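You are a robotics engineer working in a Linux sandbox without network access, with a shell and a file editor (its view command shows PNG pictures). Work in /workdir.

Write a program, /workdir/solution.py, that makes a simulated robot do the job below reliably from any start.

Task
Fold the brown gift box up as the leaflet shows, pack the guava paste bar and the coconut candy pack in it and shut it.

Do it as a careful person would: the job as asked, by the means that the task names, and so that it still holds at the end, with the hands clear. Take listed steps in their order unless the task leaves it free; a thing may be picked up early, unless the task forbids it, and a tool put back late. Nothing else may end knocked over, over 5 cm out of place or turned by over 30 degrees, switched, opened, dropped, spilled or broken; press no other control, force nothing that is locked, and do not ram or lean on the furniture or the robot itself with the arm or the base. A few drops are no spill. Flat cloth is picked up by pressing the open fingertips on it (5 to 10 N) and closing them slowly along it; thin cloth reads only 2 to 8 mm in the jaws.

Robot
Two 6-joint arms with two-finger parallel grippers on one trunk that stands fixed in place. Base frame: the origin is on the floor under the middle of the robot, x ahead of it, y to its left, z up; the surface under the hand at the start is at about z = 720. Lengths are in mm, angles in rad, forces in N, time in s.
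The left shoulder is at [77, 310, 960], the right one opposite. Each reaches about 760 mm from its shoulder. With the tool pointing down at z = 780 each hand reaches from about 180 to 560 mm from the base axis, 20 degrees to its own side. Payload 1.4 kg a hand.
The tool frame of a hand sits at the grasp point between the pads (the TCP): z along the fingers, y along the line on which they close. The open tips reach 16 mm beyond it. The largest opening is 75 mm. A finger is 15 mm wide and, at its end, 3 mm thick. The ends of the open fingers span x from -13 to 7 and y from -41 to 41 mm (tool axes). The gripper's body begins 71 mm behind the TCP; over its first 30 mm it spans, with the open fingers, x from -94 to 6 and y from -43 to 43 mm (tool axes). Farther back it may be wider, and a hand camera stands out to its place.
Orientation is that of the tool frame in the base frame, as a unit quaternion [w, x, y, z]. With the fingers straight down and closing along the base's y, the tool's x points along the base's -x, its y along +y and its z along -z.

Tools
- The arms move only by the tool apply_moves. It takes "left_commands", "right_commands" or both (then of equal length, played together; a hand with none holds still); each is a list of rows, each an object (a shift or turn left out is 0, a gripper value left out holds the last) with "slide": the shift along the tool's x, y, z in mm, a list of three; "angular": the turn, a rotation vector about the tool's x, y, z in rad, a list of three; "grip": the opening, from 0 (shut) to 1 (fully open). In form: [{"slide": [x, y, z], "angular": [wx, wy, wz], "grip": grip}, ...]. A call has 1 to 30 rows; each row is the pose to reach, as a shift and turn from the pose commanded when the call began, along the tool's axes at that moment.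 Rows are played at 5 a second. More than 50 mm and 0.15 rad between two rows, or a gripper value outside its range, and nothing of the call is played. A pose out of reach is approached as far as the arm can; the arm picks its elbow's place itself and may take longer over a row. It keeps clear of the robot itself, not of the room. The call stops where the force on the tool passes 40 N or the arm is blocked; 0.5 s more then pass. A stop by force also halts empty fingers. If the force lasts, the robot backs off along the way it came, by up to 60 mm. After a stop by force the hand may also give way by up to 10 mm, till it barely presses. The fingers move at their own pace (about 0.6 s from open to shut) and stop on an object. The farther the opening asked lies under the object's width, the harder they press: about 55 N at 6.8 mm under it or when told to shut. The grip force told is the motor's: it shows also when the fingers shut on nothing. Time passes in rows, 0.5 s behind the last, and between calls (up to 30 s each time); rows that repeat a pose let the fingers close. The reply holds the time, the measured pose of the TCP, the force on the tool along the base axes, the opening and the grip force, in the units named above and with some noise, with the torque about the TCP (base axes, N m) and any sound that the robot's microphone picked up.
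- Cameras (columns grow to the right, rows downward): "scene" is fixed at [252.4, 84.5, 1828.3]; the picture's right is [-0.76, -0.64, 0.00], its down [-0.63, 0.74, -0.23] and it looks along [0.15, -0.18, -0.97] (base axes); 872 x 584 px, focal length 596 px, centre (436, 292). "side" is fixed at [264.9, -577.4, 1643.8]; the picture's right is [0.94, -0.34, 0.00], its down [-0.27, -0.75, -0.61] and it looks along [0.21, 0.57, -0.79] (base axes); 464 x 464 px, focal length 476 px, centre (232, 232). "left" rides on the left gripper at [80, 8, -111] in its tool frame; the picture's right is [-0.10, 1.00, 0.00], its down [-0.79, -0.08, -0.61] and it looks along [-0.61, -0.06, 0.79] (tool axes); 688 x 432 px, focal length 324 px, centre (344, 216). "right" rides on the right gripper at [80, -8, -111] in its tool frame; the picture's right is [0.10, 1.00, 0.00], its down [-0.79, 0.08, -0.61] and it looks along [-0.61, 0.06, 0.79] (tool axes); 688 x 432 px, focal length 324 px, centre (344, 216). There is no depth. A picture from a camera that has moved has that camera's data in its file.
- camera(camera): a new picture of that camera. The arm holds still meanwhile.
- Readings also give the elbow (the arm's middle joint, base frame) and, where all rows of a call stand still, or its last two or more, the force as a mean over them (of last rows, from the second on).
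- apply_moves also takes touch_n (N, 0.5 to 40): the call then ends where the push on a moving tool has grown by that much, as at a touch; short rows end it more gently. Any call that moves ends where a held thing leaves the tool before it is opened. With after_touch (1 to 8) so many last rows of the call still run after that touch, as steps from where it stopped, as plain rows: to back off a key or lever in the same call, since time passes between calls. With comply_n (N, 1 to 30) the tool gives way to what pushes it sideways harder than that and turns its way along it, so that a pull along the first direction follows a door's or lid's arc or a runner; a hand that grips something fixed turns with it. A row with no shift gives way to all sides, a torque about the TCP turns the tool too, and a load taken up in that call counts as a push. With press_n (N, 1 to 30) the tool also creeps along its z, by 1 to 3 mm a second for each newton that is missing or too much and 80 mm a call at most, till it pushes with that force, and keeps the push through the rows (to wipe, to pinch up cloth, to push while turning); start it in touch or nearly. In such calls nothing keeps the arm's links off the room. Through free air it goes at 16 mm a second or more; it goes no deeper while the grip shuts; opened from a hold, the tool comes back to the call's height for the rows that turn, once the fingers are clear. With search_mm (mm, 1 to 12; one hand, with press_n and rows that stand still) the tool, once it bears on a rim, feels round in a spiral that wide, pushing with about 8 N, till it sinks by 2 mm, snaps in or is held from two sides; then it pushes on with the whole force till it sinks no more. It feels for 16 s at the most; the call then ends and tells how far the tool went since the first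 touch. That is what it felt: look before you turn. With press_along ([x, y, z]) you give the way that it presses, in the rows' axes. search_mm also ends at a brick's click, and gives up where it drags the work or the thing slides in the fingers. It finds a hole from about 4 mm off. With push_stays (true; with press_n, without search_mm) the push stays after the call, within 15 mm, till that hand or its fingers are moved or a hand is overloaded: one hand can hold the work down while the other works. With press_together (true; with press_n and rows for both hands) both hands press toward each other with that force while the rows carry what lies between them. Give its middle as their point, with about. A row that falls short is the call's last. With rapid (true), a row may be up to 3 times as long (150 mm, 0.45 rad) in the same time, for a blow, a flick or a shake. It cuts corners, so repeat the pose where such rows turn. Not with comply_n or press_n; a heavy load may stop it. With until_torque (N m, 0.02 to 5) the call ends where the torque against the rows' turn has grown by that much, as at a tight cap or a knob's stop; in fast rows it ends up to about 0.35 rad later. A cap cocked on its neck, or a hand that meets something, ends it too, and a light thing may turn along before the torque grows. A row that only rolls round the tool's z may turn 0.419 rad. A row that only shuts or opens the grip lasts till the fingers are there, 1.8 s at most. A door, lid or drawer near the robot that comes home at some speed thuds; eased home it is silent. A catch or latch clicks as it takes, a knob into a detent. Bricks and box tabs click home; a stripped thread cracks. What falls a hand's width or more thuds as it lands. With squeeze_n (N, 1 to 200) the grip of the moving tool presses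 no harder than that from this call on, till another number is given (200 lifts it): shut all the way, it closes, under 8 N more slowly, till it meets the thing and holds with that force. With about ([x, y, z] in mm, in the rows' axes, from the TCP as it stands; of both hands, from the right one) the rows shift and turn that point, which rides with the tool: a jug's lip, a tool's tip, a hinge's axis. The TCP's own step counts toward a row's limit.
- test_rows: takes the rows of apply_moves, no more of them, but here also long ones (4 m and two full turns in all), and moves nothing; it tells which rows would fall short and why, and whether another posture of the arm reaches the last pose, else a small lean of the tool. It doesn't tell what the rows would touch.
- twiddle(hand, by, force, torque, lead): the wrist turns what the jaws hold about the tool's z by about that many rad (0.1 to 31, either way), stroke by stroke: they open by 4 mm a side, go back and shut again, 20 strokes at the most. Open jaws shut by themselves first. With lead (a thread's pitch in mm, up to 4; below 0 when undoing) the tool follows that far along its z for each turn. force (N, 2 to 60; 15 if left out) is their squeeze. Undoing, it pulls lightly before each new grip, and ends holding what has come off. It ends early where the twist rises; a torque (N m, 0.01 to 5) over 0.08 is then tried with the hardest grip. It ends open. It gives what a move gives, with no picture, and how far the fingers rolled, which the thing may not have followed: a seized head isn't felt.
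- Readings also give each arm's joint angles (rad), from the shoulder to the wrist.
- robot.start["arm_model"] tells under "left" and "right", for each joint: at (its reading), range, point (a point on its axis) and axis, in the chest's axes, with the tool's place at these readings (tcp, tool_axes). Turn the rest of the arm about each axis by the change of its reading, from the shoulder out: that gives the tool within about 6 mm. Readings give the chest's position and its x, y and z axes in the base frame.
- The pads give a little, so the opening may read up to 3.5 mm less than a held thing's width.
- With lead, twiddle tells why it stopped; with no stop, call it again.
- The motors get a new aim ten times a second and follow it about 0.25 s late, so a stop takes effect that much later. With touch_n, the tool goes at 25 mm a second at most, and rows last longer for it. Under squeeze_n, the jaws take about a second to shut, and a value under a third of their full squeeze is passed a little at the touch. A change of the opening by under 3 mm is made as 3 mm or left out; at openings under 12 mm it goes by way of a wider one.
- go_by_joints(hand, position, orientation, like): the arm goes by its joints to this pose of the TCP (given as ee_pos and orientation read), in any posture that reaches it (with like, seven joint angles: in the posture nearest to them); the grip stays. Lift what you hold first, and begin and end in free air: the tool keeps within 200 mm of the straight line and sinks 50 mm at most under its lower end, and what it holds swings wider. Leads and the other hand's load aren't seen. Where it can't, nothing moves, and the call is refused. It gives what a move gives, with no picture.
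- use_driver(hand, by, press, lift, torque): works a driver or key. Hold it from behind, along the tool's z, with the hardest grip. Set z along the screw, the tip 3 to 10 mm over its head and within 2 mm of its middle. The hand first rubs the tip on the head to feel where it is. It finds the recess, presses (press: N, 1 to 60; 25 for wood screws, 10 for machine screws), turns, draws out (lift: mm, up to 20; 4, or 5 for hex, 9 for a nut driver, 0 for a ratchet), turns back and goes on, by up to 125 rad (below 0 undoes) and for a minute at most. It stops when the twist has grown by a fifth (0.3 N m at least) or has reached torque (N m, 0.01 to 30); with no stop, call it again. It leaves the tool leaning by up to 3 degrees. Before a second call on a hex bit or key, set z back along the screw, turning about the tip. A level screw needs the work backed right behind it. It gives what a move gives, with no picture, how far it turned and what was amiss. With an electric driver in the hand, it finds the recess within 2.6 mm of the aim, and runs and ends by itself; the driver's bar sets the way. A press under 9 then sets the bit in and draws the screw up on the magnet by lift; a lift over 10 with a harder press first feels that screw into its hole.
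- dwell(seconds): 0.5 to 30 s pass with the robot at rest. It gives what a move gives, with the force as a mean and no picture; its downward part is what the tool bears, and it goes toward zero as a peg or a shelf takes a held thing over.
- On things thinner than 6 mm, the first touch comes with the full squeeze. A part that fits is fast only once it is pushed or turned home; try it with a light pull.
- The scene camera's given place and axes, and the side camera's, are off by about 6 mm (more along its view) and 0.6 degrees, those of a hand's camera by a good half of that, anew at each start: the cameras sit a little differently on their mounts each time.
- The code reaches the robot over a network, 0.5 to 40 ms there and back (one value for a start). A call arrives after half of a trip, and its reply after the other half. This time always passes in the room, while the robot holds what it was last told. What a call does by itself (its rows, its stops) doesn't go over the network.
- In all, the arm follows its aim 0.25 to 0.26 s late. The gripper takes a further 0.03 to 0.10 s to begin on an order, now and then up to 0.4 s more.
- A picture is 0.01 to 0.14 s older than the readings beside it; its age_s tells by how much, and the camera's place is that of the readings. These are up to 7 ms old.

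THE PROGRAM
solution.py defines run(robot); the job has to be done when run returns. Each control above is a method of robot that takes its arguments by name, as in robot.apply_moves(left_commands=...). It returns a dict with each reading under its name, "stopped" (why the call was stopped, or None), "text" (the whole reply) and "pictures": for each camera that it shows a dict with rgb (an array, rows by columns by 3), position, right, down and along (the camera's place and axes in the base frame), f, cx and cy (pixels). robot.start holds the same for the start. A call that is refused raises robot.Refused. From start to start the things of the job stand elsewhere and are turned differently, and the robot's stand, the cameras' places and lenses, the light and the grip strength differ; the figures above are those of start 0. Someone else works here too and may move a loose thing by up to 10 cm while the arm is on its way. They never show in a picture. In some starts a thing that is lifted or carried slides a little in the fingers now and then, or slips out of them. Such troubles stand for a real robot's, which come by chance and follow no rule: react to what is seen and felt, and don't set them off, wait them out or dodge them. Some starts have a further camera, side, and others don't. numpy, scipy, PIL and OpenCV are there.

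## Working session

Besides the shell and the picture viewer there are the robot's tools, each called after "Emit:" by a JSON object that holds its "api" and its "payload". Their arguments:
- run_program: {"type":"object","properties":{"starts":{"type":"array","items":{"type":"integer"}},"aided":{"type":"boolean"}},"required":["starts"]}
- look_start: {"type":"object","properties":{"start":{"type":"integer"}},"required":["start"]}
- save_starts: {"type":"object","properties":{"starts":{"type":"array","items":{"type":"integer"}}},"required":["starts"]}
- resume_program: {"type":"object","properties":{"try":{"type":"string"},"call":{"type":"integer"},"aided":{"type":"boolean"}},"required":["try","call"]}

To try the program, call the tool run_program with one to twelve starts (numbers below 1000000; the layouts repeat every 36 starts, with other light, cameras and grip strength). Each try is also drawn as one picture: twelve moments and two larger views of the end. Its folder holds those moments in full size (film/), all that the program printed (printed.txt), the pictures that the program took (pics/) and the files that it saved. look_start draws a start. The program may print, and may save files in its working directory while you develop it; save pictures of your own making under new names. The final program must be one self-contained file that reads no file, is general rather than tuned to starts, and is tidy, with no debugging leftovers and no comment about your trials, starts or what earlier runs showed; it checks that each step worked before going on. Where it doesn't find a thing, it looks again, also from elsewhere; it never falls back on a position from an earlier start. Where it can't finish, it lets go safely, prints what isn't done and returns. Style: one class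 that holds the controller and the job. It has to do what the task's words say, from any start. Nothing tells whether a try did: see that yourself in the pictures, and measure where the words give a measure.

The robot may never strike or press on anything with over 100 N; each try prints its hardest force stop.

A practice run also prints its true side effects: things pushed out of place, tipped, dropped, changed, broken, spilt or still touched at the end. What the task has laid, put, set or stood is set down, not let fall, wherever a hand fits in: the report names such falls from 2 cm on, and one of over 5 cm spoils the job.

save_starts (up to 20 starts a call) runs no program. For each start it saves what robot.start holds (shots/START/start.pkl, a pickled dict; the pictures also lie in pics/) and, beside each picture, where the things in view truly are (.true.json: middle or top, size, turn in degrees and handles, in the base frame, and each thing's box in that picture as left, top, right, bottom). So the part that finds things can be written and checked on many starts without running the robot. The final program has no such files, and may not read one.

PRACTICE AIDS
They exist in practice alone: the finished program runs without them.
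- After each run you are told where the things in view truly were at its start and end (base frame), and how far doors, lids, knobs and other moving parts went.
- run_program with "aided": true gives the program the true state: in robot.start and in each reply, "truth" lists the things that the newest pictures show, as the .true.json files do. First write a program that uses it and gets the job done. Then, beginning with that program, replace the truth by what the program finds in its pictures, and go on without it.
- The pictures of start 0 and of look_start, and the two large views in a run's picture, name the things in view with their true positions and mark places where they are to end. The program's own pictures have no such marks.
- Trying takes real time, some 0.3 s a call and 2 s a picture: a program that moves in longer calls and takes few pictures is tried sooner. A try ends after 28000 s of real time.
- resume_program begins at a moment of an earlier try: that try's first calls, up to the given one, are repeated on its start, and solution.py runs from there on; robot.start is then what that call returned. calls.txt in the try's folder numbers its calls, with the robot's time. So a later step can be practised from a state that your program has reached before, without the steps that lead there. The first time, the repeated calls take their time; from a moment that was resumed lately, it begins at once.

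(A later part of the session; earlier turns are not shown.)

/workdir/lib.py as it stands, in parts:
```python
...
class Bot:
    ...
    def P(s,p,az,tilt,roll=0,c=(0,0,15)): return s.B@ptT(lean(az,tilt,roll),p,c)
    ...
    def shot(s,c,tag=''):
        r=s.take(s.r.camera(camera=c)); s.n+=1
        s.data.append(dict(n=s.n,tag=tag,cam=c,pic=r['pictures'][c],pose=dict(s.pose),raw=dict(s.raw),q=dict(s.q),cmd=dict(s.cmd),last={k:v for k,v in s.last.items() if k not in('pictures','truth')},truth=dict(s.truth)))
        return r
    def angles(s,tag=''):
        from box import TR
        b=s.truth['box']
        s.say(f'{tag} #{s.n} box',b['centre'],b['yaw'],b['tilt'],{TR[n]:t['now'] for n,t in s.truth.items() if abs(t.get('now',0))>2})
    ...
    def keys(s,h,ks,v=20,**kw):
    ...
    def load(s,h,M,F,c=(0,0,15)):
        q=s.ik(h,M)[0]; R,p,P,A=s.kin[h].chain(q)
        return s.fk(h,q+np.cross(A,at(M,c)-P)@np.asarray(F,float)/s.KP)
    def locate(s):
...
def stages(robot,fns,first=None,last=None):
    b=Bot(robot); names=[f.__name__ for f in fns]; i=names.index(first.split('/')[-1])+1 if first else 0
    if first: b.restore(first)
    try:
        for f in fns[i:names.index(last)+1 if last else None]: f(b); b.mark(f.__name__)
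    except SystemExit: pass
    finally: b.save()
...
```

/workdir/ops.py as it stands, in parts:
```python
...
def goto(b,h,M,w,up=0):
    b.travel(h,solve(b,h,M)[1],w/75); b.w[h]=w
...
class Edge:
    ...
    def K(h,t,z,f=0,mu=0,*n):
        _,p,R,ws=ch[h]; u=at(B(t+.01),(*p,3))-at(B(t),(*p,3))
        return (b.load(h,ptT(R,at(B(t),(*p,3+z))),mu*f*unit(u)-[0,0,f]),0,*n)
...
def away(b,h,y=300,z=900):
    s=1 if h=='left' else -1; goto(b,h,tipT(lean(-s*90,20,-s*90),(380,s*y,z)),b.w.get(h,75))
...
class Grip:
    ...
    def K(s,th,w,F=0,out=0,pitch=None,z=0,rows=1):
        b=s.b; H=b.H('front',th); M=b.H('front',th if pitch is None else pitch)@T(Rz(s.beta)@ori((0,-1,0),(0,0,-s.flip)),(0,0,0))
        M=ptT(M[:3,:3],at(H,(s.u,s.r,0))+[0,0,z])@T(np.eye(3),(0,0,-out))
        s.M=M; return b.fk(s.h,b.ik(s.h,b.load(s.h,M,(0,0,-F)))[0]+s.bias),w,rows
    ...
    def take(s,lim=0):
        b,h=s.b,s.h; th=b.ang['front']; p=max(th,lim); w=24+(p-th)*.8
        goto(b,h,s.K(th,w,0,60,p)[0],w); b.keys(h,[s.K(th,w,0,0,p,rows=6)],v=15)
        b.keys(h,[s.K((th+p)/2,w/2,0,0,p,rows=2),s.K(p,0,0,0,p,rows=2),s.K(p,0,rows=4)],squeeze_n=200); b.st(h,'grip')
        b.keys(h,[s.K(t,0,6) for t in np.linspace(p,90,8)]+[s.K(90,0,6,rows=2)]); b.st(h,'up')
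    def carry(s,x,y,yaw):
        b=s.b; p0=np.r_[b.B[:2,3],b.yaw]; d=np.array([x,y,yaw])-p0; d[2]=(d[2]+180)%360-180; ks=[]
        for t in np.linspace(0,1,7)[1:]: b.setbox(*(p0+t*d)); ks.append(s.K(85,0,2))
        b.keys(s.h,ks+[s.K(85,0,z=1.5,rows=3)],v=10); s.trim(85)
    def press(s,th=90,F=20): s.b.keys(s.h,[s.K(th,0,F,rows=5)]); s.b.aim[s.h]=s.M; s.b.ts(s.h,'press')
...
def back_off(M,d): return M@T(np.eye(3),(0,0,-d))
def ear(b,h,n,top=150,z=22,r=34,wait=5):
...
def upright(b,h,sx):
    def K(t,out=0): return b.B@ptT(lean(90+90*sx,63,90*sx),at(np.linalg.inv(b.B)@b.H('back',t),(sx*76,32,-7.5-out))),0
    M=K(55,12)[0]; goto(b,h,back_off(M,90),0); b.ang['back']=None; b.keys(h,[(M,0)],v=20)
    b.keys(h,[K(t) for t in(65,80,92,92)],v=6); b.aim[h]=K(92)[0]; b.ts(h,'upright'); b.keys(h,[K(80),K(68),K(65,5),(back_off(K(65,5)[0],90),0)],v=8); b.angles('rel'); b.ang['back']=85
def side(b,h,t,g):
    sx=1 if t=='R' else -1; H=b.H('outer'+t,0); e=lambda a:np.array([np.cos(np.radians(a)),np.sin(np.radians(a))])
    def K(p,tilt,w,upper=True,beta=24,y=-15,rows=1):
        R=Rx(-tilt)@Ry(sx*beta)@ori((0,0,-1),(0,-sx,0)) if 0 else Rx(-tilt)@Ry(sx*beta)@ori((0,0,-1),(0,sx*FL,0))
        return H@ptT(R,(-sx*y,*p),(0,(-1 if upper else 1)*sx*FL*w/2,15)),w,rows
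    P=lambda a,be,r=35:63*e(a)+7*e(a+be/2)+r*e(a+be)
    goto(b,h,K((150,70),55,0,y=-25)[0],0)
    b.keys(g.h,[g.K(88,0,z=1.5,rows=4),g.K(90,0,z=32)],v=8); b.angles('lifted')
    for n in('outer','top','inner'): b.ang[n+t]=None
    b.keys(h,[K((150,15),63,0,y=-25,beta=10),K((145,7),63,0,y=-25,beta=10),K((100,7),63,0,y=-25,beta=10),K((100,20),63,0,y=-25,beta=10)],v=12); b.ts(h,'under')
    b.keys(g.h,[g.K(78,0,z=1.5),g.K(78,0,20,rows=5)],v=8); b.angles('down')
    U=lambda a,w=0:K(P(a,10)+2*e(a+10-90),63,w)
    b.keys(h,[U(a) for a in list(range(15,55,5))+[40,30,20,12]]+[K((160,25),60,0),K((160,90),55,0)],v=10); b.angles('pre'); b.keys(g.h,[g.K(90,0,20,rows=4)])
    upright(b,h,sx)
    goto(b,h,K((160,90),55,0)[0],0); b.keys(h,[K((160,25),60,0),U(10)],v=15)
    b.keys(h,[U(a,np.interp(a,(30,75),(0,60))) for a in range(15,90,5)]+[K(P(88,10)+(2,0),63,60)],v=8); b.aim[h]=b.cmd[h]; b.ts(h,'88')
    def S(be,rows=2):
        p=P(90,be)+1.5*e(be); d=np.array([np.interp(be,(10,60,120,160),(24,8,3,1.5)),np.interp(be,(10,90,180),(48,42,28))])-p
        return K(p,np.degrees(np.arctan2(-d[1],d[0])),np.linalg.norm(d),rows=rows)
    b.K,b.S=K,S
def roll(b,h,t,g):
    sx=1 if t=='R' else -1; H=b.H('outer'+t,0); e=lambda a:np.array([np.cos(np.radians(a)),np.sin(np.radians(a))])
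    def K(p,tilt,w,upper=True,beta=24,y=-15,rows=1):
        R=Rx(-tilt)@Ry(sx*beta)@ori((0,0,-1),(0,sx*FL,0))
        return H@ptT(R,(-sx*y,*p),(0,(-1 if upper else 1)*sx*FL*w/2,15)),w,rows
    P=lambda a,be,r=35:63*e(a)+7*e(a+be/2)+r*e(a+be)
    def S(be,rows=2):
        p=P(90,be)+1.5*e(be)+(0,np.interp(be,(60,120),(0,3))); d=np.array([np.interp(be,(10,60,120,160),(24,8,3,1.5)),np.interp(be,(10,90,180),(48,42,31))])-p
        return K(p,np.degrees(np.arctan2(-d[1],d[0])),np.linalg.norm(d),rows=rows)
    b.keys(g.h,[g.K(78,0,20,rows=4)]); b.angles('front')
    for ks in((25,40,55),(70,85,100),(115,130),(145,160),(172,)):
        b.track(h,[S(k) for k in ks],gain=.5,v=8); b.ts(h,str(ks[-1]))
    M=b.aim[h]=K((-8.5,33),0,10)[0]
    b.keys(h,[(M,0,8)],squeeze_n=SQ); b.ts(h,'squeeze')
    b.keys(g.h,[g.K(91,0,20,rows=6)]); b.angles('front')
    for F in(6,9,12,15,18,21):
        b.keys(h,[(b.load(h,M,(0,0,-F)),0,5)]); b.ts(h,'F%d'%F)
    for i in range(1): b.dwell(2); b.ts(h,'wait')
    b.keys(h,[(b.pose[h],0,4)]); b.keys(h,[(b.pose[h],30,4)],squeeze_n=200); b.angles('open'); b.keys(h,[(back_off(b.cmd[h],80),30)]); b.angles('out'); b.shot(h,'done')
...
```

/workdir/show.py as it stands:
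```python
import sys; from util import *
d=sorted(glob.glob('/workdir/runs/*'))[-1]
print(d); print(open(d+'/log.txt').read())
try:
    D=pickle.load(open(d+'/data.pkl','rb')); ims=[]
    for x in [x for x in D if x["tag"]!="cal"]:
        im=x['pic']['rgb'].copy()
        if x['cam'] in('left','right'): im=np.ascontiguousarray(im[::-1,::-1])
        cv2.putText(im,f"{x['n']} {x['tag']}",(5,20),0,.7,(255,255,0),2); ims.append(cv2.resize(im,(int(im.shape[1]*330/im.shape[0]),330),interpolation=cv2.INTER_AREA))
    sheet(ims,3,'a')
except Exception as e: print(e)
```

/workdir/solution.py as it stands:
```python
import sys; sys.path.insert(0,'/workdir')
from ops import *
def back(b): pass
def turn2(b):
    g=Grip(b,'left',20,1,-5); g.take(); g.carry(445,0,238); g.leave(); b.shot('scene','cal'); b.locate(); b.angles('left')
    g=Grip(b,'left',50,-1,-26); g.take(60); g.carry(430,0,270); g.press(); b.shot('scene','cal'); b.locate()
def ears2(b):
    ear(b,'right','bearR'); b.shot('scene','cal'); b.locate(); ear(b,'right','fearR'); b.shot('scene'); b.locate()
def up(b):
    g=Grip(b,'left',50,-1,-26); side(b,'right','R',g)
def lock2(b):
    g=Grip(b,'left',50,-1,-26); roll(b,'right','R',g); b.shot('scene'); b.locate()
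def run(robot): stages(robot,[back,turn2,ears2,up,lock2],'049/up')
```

View /workdir/runs/050_start15/film.png

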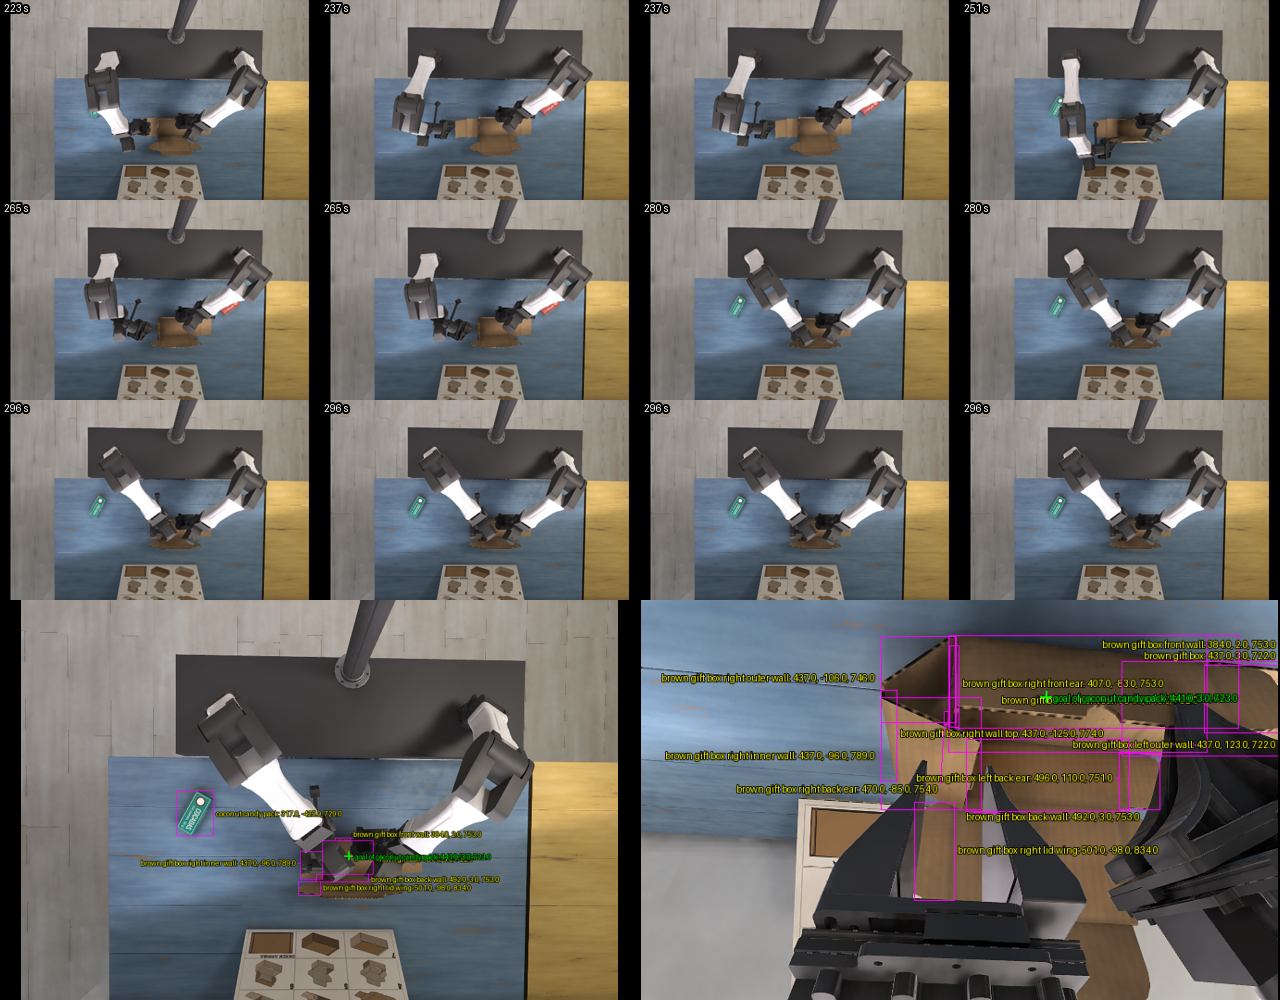

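```bash
cd /workdir; tail -42 runs/047_start15/log.txt | cut -c1-220 | sed "s/'bearL': [-0-9.]*, //; s/, 'tuck': 17.5//"; tail -30 runs/048_start15/log.txt | cut -c1-220| sed "s/'bearL': [-0-9.]*, //; s/, 'tuck': 17.5//"
```

```text
135 #88 right pt [65.1 26.  18.5] off aim [ 1.7 -3.1 -3.8] push [-0.4  0.5  0.1] w 0.0
      #88 box [429.0, 1.0, 722.0] -89.0 0 {'bearR': 126.2, 'front': 89.2, 'back': 80.6}
held #91 right pt [57.6 33.5 21.4] off aim [-0.3 -1.3 -1.2] push [-0.7  1.  -0.1] w 0.0
      #91 box [429.0, 1.0, 721.0] -89.0 0 {'bearR': 143.7, 'front': 89.2, 'back': 73.5}
rel #92 box [429.0, 1.0, 722.0] -89.0 0 {'bearR': 83.9, 'front': 89.2, 'back': 73.5}
at #95 right pt [118.8 -69.3  24.2] off aim [-0.2  0.7  2.2] push [-0.9  0.3 -1.9] w 0.0
      #95 box [429.0, 1.0, 721.0] -89.0 0 {'bearR': 83.9, 'front': 89.2, 'back': 73.5}
135 #96 right pt [ 72.1 -24.3  20.6] off aim [ 6.7 -1.  -1.4] push [-2.   0.3 -1.3] w 0.0
      #96 box [429.0, 2.0, 722.0] -89.0 0 {'fearR': 131.6, 'bearR': 83.9, 'front': 89.4, 'back': 73.5}
held #99 right pt [ 58.7 -27.8  20.7] off aim [ 0.2  1.9 -1.4] push [ 0.2 -1.   1.7] w 0.0
      #99 box [429.0, 2.0, 722.0] -89.0 0 {'fearR': 150.9, 'bearR': 83.9, 'front': 89.3, 'back': 73.5}
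rel #100 box [429.0, 2.0, 722.0] -89.0 0 {'fearR': 88.6, 'bearR': 83.9, 'front': 89.3, 'back': 73.5}
== mark ears2 call 101
lifted #103 box [431.0, 0.0, 737.0] -89.0 18 {'fearR': 88.6, 'bearR': 83.9, 'front': 70.8, 'back': 73.6}
under #104 right pt [192.1 -22.4  18.4] off aim [133.5   7.3  -3.7] push [-1.3 -0.3  0. ] w 0.0
      #104 box [430.0, 6.0, 737.0] -89.0 17 {'outerR': 5.3, 'topR': 2.7, 'innerR': 2.3, 'fearR': 88.5, 'bearR': 83.8, 'front': 72.2, 'back': 73.7}
down #105 box [431.0, 5.0, 722.0] -88.0 0 {'outerR': 10.3, 'topR': 6.0, 'innerR': 5.3, 'fearR': 88.5, 'bearR': 83.8, 'front': 77.1, 'back': 74.0}
pre #107 box [431.0, 5.0, 722.0] -88.0 0 {'outerR': 17.3, 'fearR': 88.5, 'bearR': 83.8, 'front': 76.9, 'back': 74.0}
upright #111 right pt [77.1 62.5 30.2] off aim [ 1.1  4.6 -3.6] push [ 1.  -1.6  0.7] w 0.0
      #111 box [431.0, 5.0, 722.0] -88.0 1 {'outerR': 16.7, 'fearR': 88.5, 'bearR': 83.8, 'front': 90.0, 'back': 91.5}
rel #112 box [431.0, 4.0, 721.0] -88.0 0 {'outerR': 16.6, 'fearR': 88.5, 'bearR': 83.8, 'front': 89.1, 'back': 85.6}
88 #115 right pt [101.8 -13.8  80.6] off aim [1.2 1.2 1.2] push [-1.4  0.5 -0.2] w 60.0
      #115 box [431.0, 4.0, 721.0] -88.0 0 {'outerR': 87.1, 'topR': 5.5, 'innerR': 4.4, 'fearR': 89.2, 'bearR': 89.0, 'front': 89.2, 'back': 84.4}
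55 #118 right pt [ 79.4 -14.9  68.9] off aim [ 2.1  0.1 -0.2] push [-2.5  0.9 -1.8] w 61.0
      #118 box [431.0, 4.0, 721.0] -88.0 0 {'outerR': 90.4, 'topR': 38.0, 'innerR': 12.5, 'fearR': 90.1, 'bearR': 90.1, 'front': 89.2, 'back': 84.4}
100 #121 right pt [ 68.8 -14.5  56.5] off aim [-1.5  0.5  3.3] push [-0.5  0.6 -2.2] w 49.8
      #121 box [431.0, 5.0, 721.0] -88.0 0 {'outerR': 90.4, 'topR': 80.9, 'innerR': 9.8, 'fearR': 90.0, 'bearR': 90.0, 'front': 89.2, 'back': 84.4}
130 #123 right pt [ 68.9 -13.4  48.8] off aim [-3.4  1.6  7.1] push [-0.7  1.9 -5.4] w 37.8
      #123 box [431.0, 5.0, 721.0] -88.0 0 {'outerR': 90.4, 'topR': 96.0, 'innerR': 18.2, 'fearR': 90.0, 'bearR': 90.1, 'front': 89.2, 'back': 85.0}
145 #124 right pt [ 72.8 -10.6  42.4] off aim [-2.2  4.4  5.5] push [-0.6  1.5 -5. ] w 29.5
      #124 box [431.0, 5.0, 721.0] -88.0 0 {'outerR': 90.3, 'topR': 97.5, 'innerR': 40.0, 'fearR': 89.8, 'bearR': 89.9, 'front': 89.2, 'back': 85.3}
160 #125 right pt [ 75.8 -10.3  38.9] off aim [-2.8  4.7  5.9] push [ 0.1  0.9 -4.6] w 22.0
      #125 box [431.0, 5.0, 721.0] -88.0 0 {'outerR': 90.3, 'topR': 97.7, 'innerR': 56.2, 'fearR': 89.8, 'bearR': 89.8, 'front': 89.2, 'back': 85.5}
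170 #126 right pt [ 77.2 -10.9  38.5] off aim [-4.3  4.1  7.5] push [ 0.6  1.5 -5.5] w 17.8
      #126 box [431.0, 5.0, 721.0] -88.0 0 {'outerR': 89.6, 'topR': 97.6, 'innerR': 63.1, 'fearR': 89.5, 'bearR': 89.4, 'front': 89.2, 'back': 85.7}
178 #127 right pt [ 77.6 -10.8  38.4] off aim [-6.3  4.2  8.6] push [ 0.7  2.3 -6.8] w 17.0
      #127 box [431.0, 5.0, 721.0] -88.0 0 {'outerR': 89.6, 'topR': 96.0, 'innerR': 65.4, 'fearR': 89.4, 'bearR': 89.4, 'front': 89.2, 'back': 85.7}
9 #129 right pt [ 77.9 -10.6  38.3] off aim [-6.   4.4  8.5] push [ 0.7  2.2 -6.7] w 17.0
      #129 box [431.0, 5.0, 721.0] -88.0 0 {'outerR': 89.4, 'topR': 95.7, 'innerR': 66.1, 'fearR': 89.4, 'bearR': 89.4, 'front': 89.2, 'back': 85.7}
open #130 box [431.0, 5.0, 721.0] -88.0 0 {'outerR': 88.7, 'topR': 94.9, 'innerR': 55.0, 'fearR': 89.4, 'bearR': 89.3, 'front': 89.2, 'back': 85.7}
out #131 box [431.0, 5.0, 722.0] -88.0 0 {'outerR': 51.4, 'topR': 55.7, 'innerR': 34.7, 'fearR': 88.6, 'bearR': 83.9, 'front': 89.3, 'back': 85.4}
== mark lock2 call 133
130 #119 right pt [ 69.5 -12.7  51.3] off aim [-2.8  2.3  7.5] push [-1.4  2.1 -6.3] w 38.0
      #119 box [429.0, 3.0, 721.0] -89.0 0 {'outerR': 90.4, 'topR': 74.4, 'innerR': 38.2, 'fearR': 90.0, 'bearR': 98.0, 'front': 89.6, 'back': 77.6, 'tuck': 20.8}
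160 #121 right pt [ 76.4 -10.7  42.1] off aim [-2.2  4.3  6.5] push [-0.4  1.  -5.4] w 22.0
      #121 box [429.0, 3.0, 721.0] -89.0 0 {'outerR': 90.0, 'topR': 67.6, 'innerR': 85.6, 'fearR': 89.5, 'bearR': 93.0, 'front': 89.6, 'back': 77.6, 'tuck': 20.8}
172 #122 right pt [ 80.  -10.7  41.1] off aim [-2.1  4.3  7.6] push [-0.2  1.5 -6.3] w 13.2
      #122 box [429.0, 3.0, 721.0] -89.0 0 {'outerR': 90.1, 'topR': 65.4, 'innerR': 104.3, 'fearR': 89.6, 'bearR': 91.5, 'front': 89.5, 'back': 77.7, 'tuck': 20.8}
squeeze #123 right pt [ 81.6 -10.2  41.5] off aim [-2.9  4.8  7. ] push [-0.3  0.8 -3.3] w 10.5
      #123 box [429.0, 3.0, 721.0] -89.0 0 {'outerR': 90.0, 'topR': 62.9, 'innerR': 112.5, 'fearR': 89.6, 'bearR': 90.4, 'front': 89.6, 'back': 78.2, 'tuck': 20.8}
front #124 box [429.0, 3.0, 721.0] -89.0 0 {'outerR': 90.1, 'topR': 62.6, 'innerR': 113.3, 'fearR': 89.6, 'bearR': 90.4, 'front': 90.1, 'back': 78.4, 'tuck': 20.8}
F8 #125 right pt [ 82.5 -11.4  39.7] off aim [-2.   3.6  5.2] push [ -0.2   0.6 -10.4] w 9.0
      #125 box [429.0, 3.0, 721.0] -89.0 0 {'outerR': 90.3, 'topR': 61.3, 'innerR': 118.1, 'fearR': 89.9, 'bearR': 90.0, 'front': 90.1, 'back': 78.7, 'tuck': 20.8}
F14 #126 right pt [ 82.7 -12.9  37.9] off aim [-1.8  2.1  3.4] push [ -0.2   0.5 -15.6] w 8.8
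      #126 box [429.0, 3.0, 721.0] -89.0 0 {'outerR': 90.4, 'topR': 61.1, 'innerR': 118.5, 'fearR': 89.9, 'bearR': 90.0, 'front': 90.1, 'back': 78.9, 'tuck': 20.8}
F20 #127 right pt [ 82.6 -14.8  30.6] off aim [-1.9  0.2 -3.9] push [  0.4  -1.3 -17.1] w 9.0
      #127 box [429.0, 3.0, 721.0] -89.0 0 {'outerR': 90.4, 'topR': 61.2, 'innerR': 118.4, 'fearR': 89.9, 'bearR': 90.0, 'front': 90.1, 'back': 79.1, 'tuck': 20.8}
F25 #128 right pt [ 84.1 -18.6  22.6] off aim [ -0.4  -3.6 -11.9] push [  1.2  -2.6 -17.7] w 9.0
      #128 box [429.0, 3.0, 721.0] -89.0 0 {'outerR': 90.3, 'topR': 61.5, 'innerR': 118.1, 'fearR': 89.9, 'bearR': 89.9, 'front': 90.2, 'back': 79.2, 'tuck': 20.8}
wait #129 right pt [ 84.1 -18.6  22.1] off aim [ -0.4  -3.6 -12.4] push [  1.2  -2.7 -17.3] w 9.0
      #129 box [429.0, 3.0, 721.0] -89.0 0 {'outerR': 90.3, 'topR': 63.0, 'innerR': 116.7, 'fearR': 89.8, 'bearR': 89.8, 'front': 90.2, 'back': 79.9, 'tuck': 20.8}
wait #130 right pt [ 84.1 -18.8  21.9] off aim [ -0.4  -3.8 -12.6] push [  1.2  -2.7 -17.3] w 9.0
      #130 box [429.0, 3.0, 721.0] -89.0 0 {'outerR': 90.2, 'topR': 64.2, 'innerR': 115.6, 'fearR': 89.7, 'bearR': 89.8, 'front': 90.2, 'back': 80.2, 'tuck': 20.8}
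wait #131 right pt [ 84.2 -18.9  21.7] off aim [ -0.3  -3.9 -12.8] push [  1.3  -2.8 -17.2] w 9.0
      #131 box [429.0, 3.0, 721.0] -89.0 0 {'outerR': 90.2, 'topR': 65.3, 'innerR': 114.5, 'fearR': 89.7, 'bearR': 89.7, 'front': 90.2, 'back': 80.4, 'tuck': 20.8}
wait #132 right pt [ 84.2 -18.9  21.6] off aim [ -0.3  -3.9 -12.9] push [  1.3  -2.8 -17.1] w 9.0
      #132 box [429.0, 3.0, 721.0] -89.0 0 {'outerR': 90.1, 'topR': 66.3, 'innerR': 113.6, 'fearR': 89.6, 'bearR': 89.7, 'front': 90.2, 'back': 80.5, 'tuck': 20.8}
wait #133 right pt [ 84.3 -19.1  21.5] off aim [ -0.2  -4.1 -13. ] push [  1.3  -2.8 -17.1] w 9.0
      #133 box [429.0, 3.0, 721.0] -89.0 0 {'outerR': 90.1, 'topR': 67.1, 'innerR': 112.8, 'fearR': 89.6, 'bearR': 89.6, 'front': 90.2, 'back': 80.7, 'tuck': 20.8}
open #135 box [429.0, 3.0, 721.0] -89.0 0 {'outerR': 88.9, 'topR': 58.4, 'innerR': 101.6, 'fearR': 89.4, 'bearR': 89.2, 'front': 90.2, 'back': 80.5, 'tuck': 20.8}
out #136 box [429.0, 3.0, 722.0] -89.0 0 {'outerR': 51.8, 'topR': 38.3, 'innerR': 70.1, 'fearR': 88.9, 'bearR': 84.6, 'front': 90.3, 'back': 77.3, 'tuck': 20.8}
== mark lock2 call 138
```

```bash
cd /workdir; python3 - <<'E'
s=open('ops.py').read()
i=s.index("    b.keys(g.h,[g.K(78,0,20,rows=4)]); b.angles('front')\n    for ks in((25")
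j=s.index("SQ=12")
new='''    for ks in((25,40,55),(70,85,100),(115,130),(145,)):
        b.track(h,[S(k) for k in ks],gain=.5,v=8); b.ts(h,str(ks[-1]))
    V=lambda z,w,rows=2:K((-1.5,z),0,w,upper=False,y=-10,rows=rows)
    V=lambda z,w,rows=2:K((2.5-w,z),0,w,y=-10,rows=rows)
    b.track(h,[V(24,30,4),V(12,30,4)],gain=.5,v=8); b.ts(h,'deep')
    for z,w in((12,26),(13,23),(15,20),(17,17),(19,14),(21,10.5)):
        b.keys(h,[V(z,w,4)],v=8); b.aim[h]=b.cmd[h]; b.ts(h,'w%d'%w)
    M=b.aim[h]
    for F in(3,6,9):
        b.keys(h,[(b.load(h,M,(0,0,-F)),10.5,5)]); b.ts(h,'F%d'%F)
    b.keys(h,[(b.pose[h],30,4)],squeeze_n=200); b.angles('open'); b.keys(h,[(back_off(b.cmd[h],80),30)]); b.angles('out'); b.shot(h,'done')
'''
open('ops.py','w').write(s[:i]+new+s[j:])
E
python3 dry.py
```

```text
call 126 ['lock2:12', 'roll:183', '_track:194', 'keys:126'] right near front 1 .. right near front 1 1
call 127 ['lock2:12', 'roll:185', 'keys:126'] right near front -0 .. right near front -0 2
call 128 ['lock2:12', 'roll:185', 'keys:126'] right near front -0 .. right near front -0 2
call 129 ['lock2:12', 'roll:185', 'keys:126'] right near front 0 .. right near front 1 2
call 130 ['lock2:12', 'roll:185', 'keys:126'] right near front 2 .. right near front 3 2
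call 131 ['lock2:12', 'roll:185', 'keys:126'] right near front 4 .. right near front 5 2
call 133 ['lock2:12', 'roll:188', 'keys:126'] right near front 2 .. right near front -1 2
call 134 ['lock2:12', 'roll:188', 'keys:126'] right near front 0 .. right near front -1 3
call 135 ['lock2:12', 'roll:188', 'keys:126'] right near fearR 0 .. right near front -1 3
call 136 ['lock2:12', 'roll:189', 'keys:126'] right near front -1 .. right near front -1 2
mark lock2
```

Emit:
{"api": "resume_program", "payload": {"try": "049_start15", "call": 115, "aided": true}}

```text
start 15: the program ran to its end; ended at 298 s after 29 calls; force stops 0; side effects: sweets box front is still touched; picture: runs/051_start15/film.png
truly, at the start (base frame, mm): brown gift box middle [361.0, -76.0, 721.0], turned -96.0 degrees; guava paste bar middle [310.0, 324.0, 730.0], turned -55.0 degrees; brown gift box inside top [365.0, -77.0, 723.0], turned -96.0 degrees; coconut candy pack middle [317.0, -425.0, 729.0], turned -29.0 degrees; brown gift box left wall top middle [378.0, 78.0, 721.0], turned to -0.0 degrees (shut 90.0, open 0.0); brown gift box left front ear middle [292.0, 40.0, 721.0], turned to -0.0 degrees (shut 90.0, open 0.0); brown gift box left inner wall middle [382.0, 111.0, 721.0], turned to -0.0 degrees (shut 90.0, open 0.0); brown gift box left outer wall middle [374.0, 43.0, 721.0], turned to -0.0 degrees (shut 90.0, open 0.0); brown gift box right outer wall middle [347.0, -195.0, 721.0], turned to -0.0 degrees (shut 90.0, open 0.0); brown gift box right wall top middle [343.0, -230.0, 721.0], turned to -0.0 degrees (shut 90.0, open 0.0); brown gift box right inner wall middle [340.0, -264.0, 721.0], turned to -0.0 degrees (shut 90.0, open 0.0);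 brown gift box left back ear middle [454.0, 22.0, 721.0], turned to 0.0 degrees (shut 90.0, open 0.0); brown gift box right front ear middle [268.0, -174.0, 721.0], turned to -0.0 degrees (shut 90.0, open 0.0); brown gift box right back ear middle [430.0, -192.0, 721.0], turned to 0.0 degrees (shut 90.0, open 0.0); brown gift box front wall middle [279.0, -67.0, 721.0], turned to 0.0 degrees (shut 90.0, open 0.0); brown gift box back wall middle [443.0, -85.0, 721.0], turned to -0.0 degrees (shut 90.0, open 0.0)
truly, at the end (base frame, mm): brown gift box middle [436.0, 0.0, 722.0], turned -90.0 degrees; guava paste bar middle [310.0, 324.0, 730.0], turned -55.0 degrees; brown gift box inside top [440.0, 0.0, 723.0], turned -90.0 degrees; coconut candy pack middle [317.0, -425.0, 729.0], turned -29.0 degrees; brown gift box left front ear middle [383.0, 108.0, 752.0], turned to 0.0 degrees (shut 90.0, open 0.0); brown gift box front wall middle [383.0, 0.0, 753.0], turned to 87.4 degrees (shut 90.0, open 0.0); brown gift box right wall top middle [436.0, -85.0, 785.0], turned to 82.2 degrees (shut 90.0, open 0.0); brown gift box right front ear middle [406.0, -85.0, 753.0], turned to 89.4 degrees (shut 90.0, open 0.0); brown gift box right inner wall middle [436.0, -81.0, 755.0], turned to 97.1 degrees (shut 90.0, open 0.0); brown gift box right outer wall middle [436.0, -88.0, 753.0], turned to 89.6 degrees (shut 90.0, open 0.0); brown gift box left outer wall middle [436.0, 120.0, 722.0], turned to 0.3 degrees (shut 90.0, open 0.0); brown gift box right back ear middle [466.0, -85.0, 752.0], turned to 89.4 degrees (shut 90.0, open 0.0); brown gift box right lid wing middle [491.0, -100.0, 834.0], turned to 0.1 degrees (shut 90.0, open 0.0); brown gift box left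 back ear middle [492.0, 107.0, 751.0], turned to -9.2 degrees (shut 90.0, open 0.0); brown gift box left wall top middle [435.0, 155.0, 722.0], turned to 0.0 degrees (shut 90.0, open 0.0); brown gift box back wall middle [488.0, 0.0, 753.0], turned to 88.3 degrees (shut 90.0, open 0.0)
truly, parts that move: brown gift box left wall top turns from 90 (shut) to 0 (open) degrees: -0 at the start, -0 to -0 on the way, 0 at the end; brown gift box left front ear turns from 90 (shut) to 0 (open) degrees: -0 at the start, -0 to -0 on the way, 0 at the end; brown gift box left inner wall turns from 90 (shut) to 0 (open) degrees: -0 at the start, -0 to -0 on the way, -0 at the end; brown gift box left outer wall turns from 90 (shut) to 0 (open) degrees: -0 at the start, -0 to 0.3 on the way, 0.3 at the end; brown gift box right outer wall turns from 90 (shut) to 0 (open) degrees: -0 at the start, -0 to 90.4 on the way, 89.6 at the end; brown gift box right wall top turns from 90 (shut) to 0 (open) degrees: -0 at the start, -0 to 97.6 on the way, 82.2 at the end; brown gift box right inner wall turns from 90 (shut) to 0 (open) degrees: -0 at the start, -0 to 103.3 on the way, 97.1 at the end; brown gift box left back ear turns from 90 (shut) to 0 (open) degrees: 0 at the start, -9.2 to 0 on the way, -9.2 at the end
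```

```bash
cd /workdir; cat > sh.sh <<'E'
python3 show.py | cut -c1-240 | sed "s/'bearL': -[0-9.]*, //; s/, 'tuck': 17.5//; s/'//g"
E
sh sh.sh
```

```text
/workdir/runs/051_start15
55 #118 right pt [ 79.5 -14.2  69.3] off aim [2.2 0.8 0.2] push [-2.4  0.5 -1.8] w 61.0
      #118 box [431.0, 4.0, 721.0] -88.0 0 {outerR: 90.4, topR: 38.3, innerR: 12.6, fearR: 90.1, bearR: 90.1, front: 88.8, back: 84.4}
100 #121 right pt [ 69.3 -14.1  57. ] off aim [-1.   0.9  2.6] push [-0.6  0.6 -1.9] w 50.8
      #121 box [431.0, 4.0, 721.0] -88.0 0 {outerR: 90.4, topR: 78.9, innerR: 10.1, fearR: 90.1, bearR: 90.1, front: 88.8, back: 84.4}
130 #123 right pt [ 69.5 -13.1  50.6] off aim [-2.7  1.9  6.7] push [-1.4  1.8 -5.6] w 38.0
      #123 box [431.0, 4.0, 721.0] -88.0 0 {outerR: 90.4, topR: 94.8, innerR: 15.8, fearR: 90.0, bearR: 90.0, front: 88.8, back: 84.5}
145 #124 right pt [ 72.5 -12.1  45.8] off aim [-2.5  2.9  6.5] push [-1.   2.  -6.1] w 31.5
      #124 box [431.0, 4.0, 721.0] -88.0 0 {outerR: 90.3, topR: 95.3, innerR: 34.3, fearR: 89.8, bearR: 89.8, front: 88.8, back: 84.8}
deep #126 right pt [73.1 -5.9 18.1] off aim [-2.4  4.1  4.6] push [-0.3  1.1 -4.3] w 28.8
      #126 box [431.0, 4.0, 721.0] -88.0 0 {outerR: 90.3, topR: 97.6, innerR: 60.5, fearR: 89.8, bearR: 89.8, front: 88.8, back: 85.5}
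   (left the tool)
w26 #128 right pt [75.  -5.2 18.2] off aim [-2.5  4.8  4.7] push [-0.2  0.2 -1.8] w 25.5
      #128 box [432.0, 3.0, 721.0] -89.0 0 {outerR: 89.2, topR: 96.4, innerR: 65.1, fearR: 89.4, bearR: 89.3, front: 88.8, back: 85.5}
   (left the tool)
w23 #130 right pt [76.5 -4.8 18.2] off aim [-2.5  5.2  3.7] push [ 0.  -0.5 -0.7] w 23.2
      #130 box [433.0, 3.0, 721.0] -89.0 0 {outerR: 89.0, topR: 88.9, innerR: 75.6, fearR: 89.4, bearR: 89.3, front: 88.4, back: 85.4}
   (left the tool)
w20 #132 right pt [79.  -5.2 18.6] off aim [-1.5  4.8  2.1] push [ 0.3 -0.6  0.1] w 19.8
      #132 box [434.0, 2.0, 722.0] -89.0 0 {outerR: 89.0, topR: 78.8, innerR: 89.9, fearR: 89.4, bearR: 89.3, front: 88.1, back: 85.3}
w17 #133 right pt [80.2 -5.1 19.1] off aim [-1.8  4.9  0.6] push [ 0.2 -0.9  1. ] w 16.0
      #133 box [434.0, 2.0, 722.0] -89.0 0 {outerR: 90.1, topR: 72.7, innerR: 99.0, fearR: 89.6, bearR: 89.6, front: 88.1, back: 85.3}
   (left the tool)
w14 #135 right pt [82.1 -4.7 19.3] off aim [-1.4  5.3 -1.2] push [ 0.5 -1.6  2.4] w 14.0
      #135 box [435.0, 1.0, 722.0] -89.0 0 {outerR: 89.5, topR: 71.1, innerR: 103.3, fearR: 89.4, bearR: 89.4, front: 87.8, back: 85.2}
   (left the tool)
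w10 #137 right pt [84.6 -6.4 20.5] off aim [-0.7  3.6 -2. ] push [ 0.3 -1.2  2.2] w 10.5
      #137 box [436.0, 0.0, 722.0] -90.0 0 {outerR: 89.6, topR: 79.3, innerR: 100.0, fearR: 89.4, bearR: 89.4, front: 87.3, back: 85.1}
   !! [heard: click]
F3 #138 right pt [85.  -9.7 19.7] off aim [-0.3  0.3 -2.8] push [ 0.4 -0.7 -1. ] w 10.2
      #138 box [436.0, 0.0, 722.0] -90.0 0 {outerR: 89.6, topR: 80.6, innerR: 99.0, fearR: 89.4, bearR: 89.4, front: 87.4, back: 87.7}
F6 #139 right pt [ 85.7 -18.7  13.8] off aim [ 0.5 -8.7 -8.7] push [ 0.8 -0.3 -2.2] w 10.2
      #139 box [436.0, 0.0, 722.0] -90.0 0 {outerR: 89.6, topR: 82.2, innerR: 97.8, fearR: 89.4, bearR: 89.4, front: 87.4, back: 88.2}
F9 #140 right pt [ 85.4 -19.1  12.6] off aim [ 0.1 -9.1 -9.9] push [ 1.  -0.6 -4.4] w 10.2
      #140 box [436.0, 0.0, 722.0] -90.0 0 {outerR: 89.6, topR: 82.3, innerR: 97.4, fearR: 89.4, bearR: 89.4, front: 87.4, back: 88.2}
open #141 box [436.0, 0.0, 722.0] -90.0 0 {outerR: 89.6, topR: 82.2, innerR: 97.1, fearR: 89.4, bearR: 89.4, front: 87.4, back: 88.2}
out #142 box [436.0, 0.0, 722.0] -90.0 0 {outerR: 89.6, topR: 82.2, innerR: 97.1, fearR: 89.4, bearR: 89.4, front: 87.4, back: 88.3}
== mark lock2 call 144
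```

```bash
cd /workdir; cat > solution.py <<'E'
import sys; sys.path.insert(0,'/workdir')
from ops import *
def lock2(b): pass
def swap(b):
    g=Grip(b,'left',50,-1,-26)
    b.keys('left',[g.K(88,0,2,rows=3),g.K(88,30,rows=4),g.K(88,30,0,70)],v=15); b.angles('left off')
    away(b,'left'); b.shot('scene'); b.locate()
    g=Grip(b,'right',-50,1,26); g.take(); g.carry(430,0,270); g.press(); b.shot('scene','cal'); b.locate()
def earsL(b):
    ear(b,'left','bearL'); b.shot('scene','cal'); b.locate(); ear(b,'left','fearL'); b.shot('scene'); b.locate()
def upL(b):
    g=Grip(b,'right',-50,1,26); side(b,'left','L',g)
def lockL(b):
    g=Grip(b,'right',-50,1,26); roll(b,'left','L',g); b.shot('scene'); b.locate()
def run(robot): stages(robot,[lock2,swap,earsL,upL,lockL],'051/lock2')
E
python3 - <<'E'
s=open('/workdir/ops.py').read()
old=s[s.index("    b.keys(g.h,[g.K(88,0,z=1.5,rows=4),g.K(90,0,z=32)]"):s.index("    b.keys(h,[U(a,np.interp(a,(30,75),(0,60)))")]
new='''    first=t=='R'
    b.keys(g.h,[g.K(88,0,z=1.5,rows=4),g.K(90,0,z=32 if first else 22)],v=8); b.angles('lifted')
    for n in('outer','top','inner'): b.ang[n+t]=None
    b.keys(h,[K((150,15),63,0,y=-25,beta=10),K((145,7),63,0,y=-25,beta=10),K((100,7),63,0,y=-25,beta=10),K((100,20),63,0,y=-25,beta=10)],v=12); b.ts(h,'under')
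    a=78 if first else 89
    b.keys(g.h,[g.K(a,0,z=1.5),g.K(a,0,20,rows=5)],v=8); b.angles('down')
    U=lambda a,w=0:K(P(a,10)+2*e(a+10-90),63,w)
    if first:
        b.keys(h,[U(a) for a in list(range(15,55,5))+[40,30,20,12]]+[K((160,25),60,0),K((160,90),55,0)],v=10); b.angles('pre'); b.keys(g.h,[g.K(90,0,20,rows=4)])
        upright(b,h,sx)
        goto(b,h,K((160,90),55,0)[0],0); b.keys(h,[K((160,25),60,0),U(10)],v=15)
'''
open('/workdir/ops.py','w').write(s.replace(old,new))
E
python3 dry.py
```

```text
mark swap
call 159 ['earsL:10', 'ear:143', '_track:194', 'keys:126'] left near wingL 3 .. left near wingL 3 1
mark earsL
call 169 ['upL:12', 'side:160', 'keys:126'] left near table 2 .. left near table 2 2
mark upL
call 182 ['lockL:14', 'roll:186', '_track:194', 'keys:126'] left near front 5 .. left near front 5 1
call 183 ['lockL:14', 'roll:188', 'keys:126'] left near fearL 2 .. left near fearL 2 2
call 184 ['lockL:14', 'roll:188', 'keys:126'] left near fearL 2 .. left near fearL 2 2
call 185 ['lockL:14', 'roll:188', 'keys:126'] left near fearL 3 .. left near front 4 2
call 189 ['lockL:14', 'roll:191', 'keys:126'] left near front 1 .. left near front -0 2
call 190 ['lockL:14', 'roll:191', 'keys:126'] left near front 1 .. left near front -1 3
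call 191 ['lockL:14', 'roll:191', 'keys:126'] left near front -1 .. left near front -1 3
call 192 ['lockL:14', 'roll:192', 'keys:126'] left near front -1 .. left near front -1 2
call 193 ['lockL:14', 'roll:192', 'keys:126'] left near front 4 .. left near front 4 1
mark lockL
```

Emit:
{"api": "resume_program", "payload": {"try": "051_start15", "call": 144, "aided": true}}

```text
start 15: the program ran to its end; ended at 411 s after 59 calls; force stops 0; side effects: sweets box front is still touched; picture: runs/052_start15/film.png
truly, at the start (base frame, mm): brown gift box middle [361.0, -76.0, 721.0], turned -96.0 degrees; guava paste bar middle [310.0, 324.0, 730.0], turned -55.0 degrees; brown gift box inside top [365.0, -77.0, 723.0], turned -96.0 degrees; coconut candy pack middle [317.0, -425.0, 729.0], turned -29.0 degrees; brown gift box left wall top middle [378.0, 78.0, 721.0], turned to -0.0 degrees (shut 90.0, open 0.0); brown gift box left front ear middle [292.0, 40.0, 721.0], turned to -0.0 degrees (shut 90.0, open 0.0); brown gift box left inner wall middle [382.0, 111.0, 721.0], turned to -0.0 degrees (shut 90.0, open 0.0); brown gift box left outer wall middle [374.0, 43.0, 721.0], turned to -0.0 degrees (shut 90.0, open 0.0); brown gift box right outer wall middle [347.0, -195.0, 721.0], turned to -0.0 degrees (shut 90.0, open 0.0); brown gift box right wall top middle [343.0, -230.0, 721.0], turned to -0.0 degrees (shut 90.0, open 0.0); brown gift box right inner wall middle [340.0, -264.0, 721.0], turned to -0.0 degrees (shut 90.0, open 0.0); brown gift box left back ear middle [454.0, 22.0, 721.0], turned to 0.0 degrees (shut 90.0, open 0.0); brown gift box right front ear middle [268.0, -174.0, 721.0], turned to -0.0 degrees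 (shut 90.0, open 0.0); brown gift box right back ear middle [430.0, -192.0, 721.0], turned to 0.0 degrees (shut 90.0, open 0.0); brown gift box front wall middle [279.0, -67.0, 721.0], turned to 0.0 degrees (shut 90.0, open 0.0); brown gift box back wall middle [443.0, -85.0, 721.0], turned to -0.0 degrees (shut 90.0, open 0.0)
truly, at the end (base frame, mm): brown gift box middle [425.0, -2.0, 722.0], turned -89.0 degrees; guava paste bar middle [310.0, 324.0, 730.0], turned -55.0 degrees; brown gift box inside top [429.0, -2.0, 723.0], turned -89.0 degrees; coconut candy pack middle [317.0, -425.0, 729.0], turned -29.0 degrees; brown gift box right front ear middle [396.0, -88.0, 752.0], turned to 89.4 degrees (shut 90.0, open 0.0); brown gift box left wall top middle [424.0, 83.0, 786.0], turned to 69.5 degrees (shut 90.0, open 0.0); brown gift box right wall top middle [426.0, -88.0, 785.0], turned to 82.2 degrees (shut 90.0, open 0.0); brown gift box front wall middle [372.0, -3.0, 753.0], turned to 88.6 degrees (shut 90.0, open 0.0); brown gift box right inner wall middle [426.0, -84.0, 755.0], turned to 97.1 degrees (shut 90.0, open 0.0); brown gift box right outer wall middle [426.0, -91.0, 753.0], turned to 89.6 degrees (shut 90.0, open 0.0); brown gift box left front ear middle [394.0, 82.0, 752.0], turned to 89.5 degrees (shut 90.0, open 0.0); brown gift box left inner wall middle [424.0, 79.0, 756.0], turned to 109.0 degrees (shut 90.0, open 0.0); brown gift box left outer wall middle [424.0, 86.0, 753.0], turned to 89.9 degrees (shut 90.0, open 0.0); brown gift box right back ear middle [456.0, -87.0, 752.0], turned to 89.4 degrees (shut 90.0, open 0.0); brown gift box left lid wing middle [481.0, 99.0, 834.0], turned to -1.3 degrees (shut 90.0, open 0.0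); brown gift box left back ear middle [454.0, 83.0, 752.0], turned to 89.5 degrees (shut 90.0, open 0.0)
truly, parts that move: brown gift box left wall top turns from 90 (shut) to 0 (open) degrees: -0 at the start, -0 to 98.8 on the way, 69.5 at the end; brown gift box left front ear turns from 90 (shut) to 0 (open) degrees: -0 at the start, -0 to 151.1 on the way, 89.5 at the end; brown gift box left inner wall turns from 90 (shut) to 0 (open) degrees: -0 at the start, -0 to 109.3 on the way, 109 at the end; brown gift box left outer wall turns from 90 (shut) to 0 (open) degrees: -0 at the start, -0 to 90.4 on the way, 89.9 at the end; brown gift box right outer wall turns from 90 (shut) to 0 (open) degrees: -0 at the start, -0 to 90.4 on the way, 89.6 at the end; brown gift box right wall top turns from 90 (shut) to 0 (open) degrees: -0 at the start, -0 to 97.6 on the way, 82.2 at the end; brown gift box right inner wall turns from 90 (shut) to 0 (open) degrees: -0 at the start, -0 to 103.3 on the way, 97.1 at the end; brown gift box left back ear turns from 90 (shut) to 0 (open) degrees: 0 at the start, -9.2 to 138.5 on the way, 89.5 at the end
```

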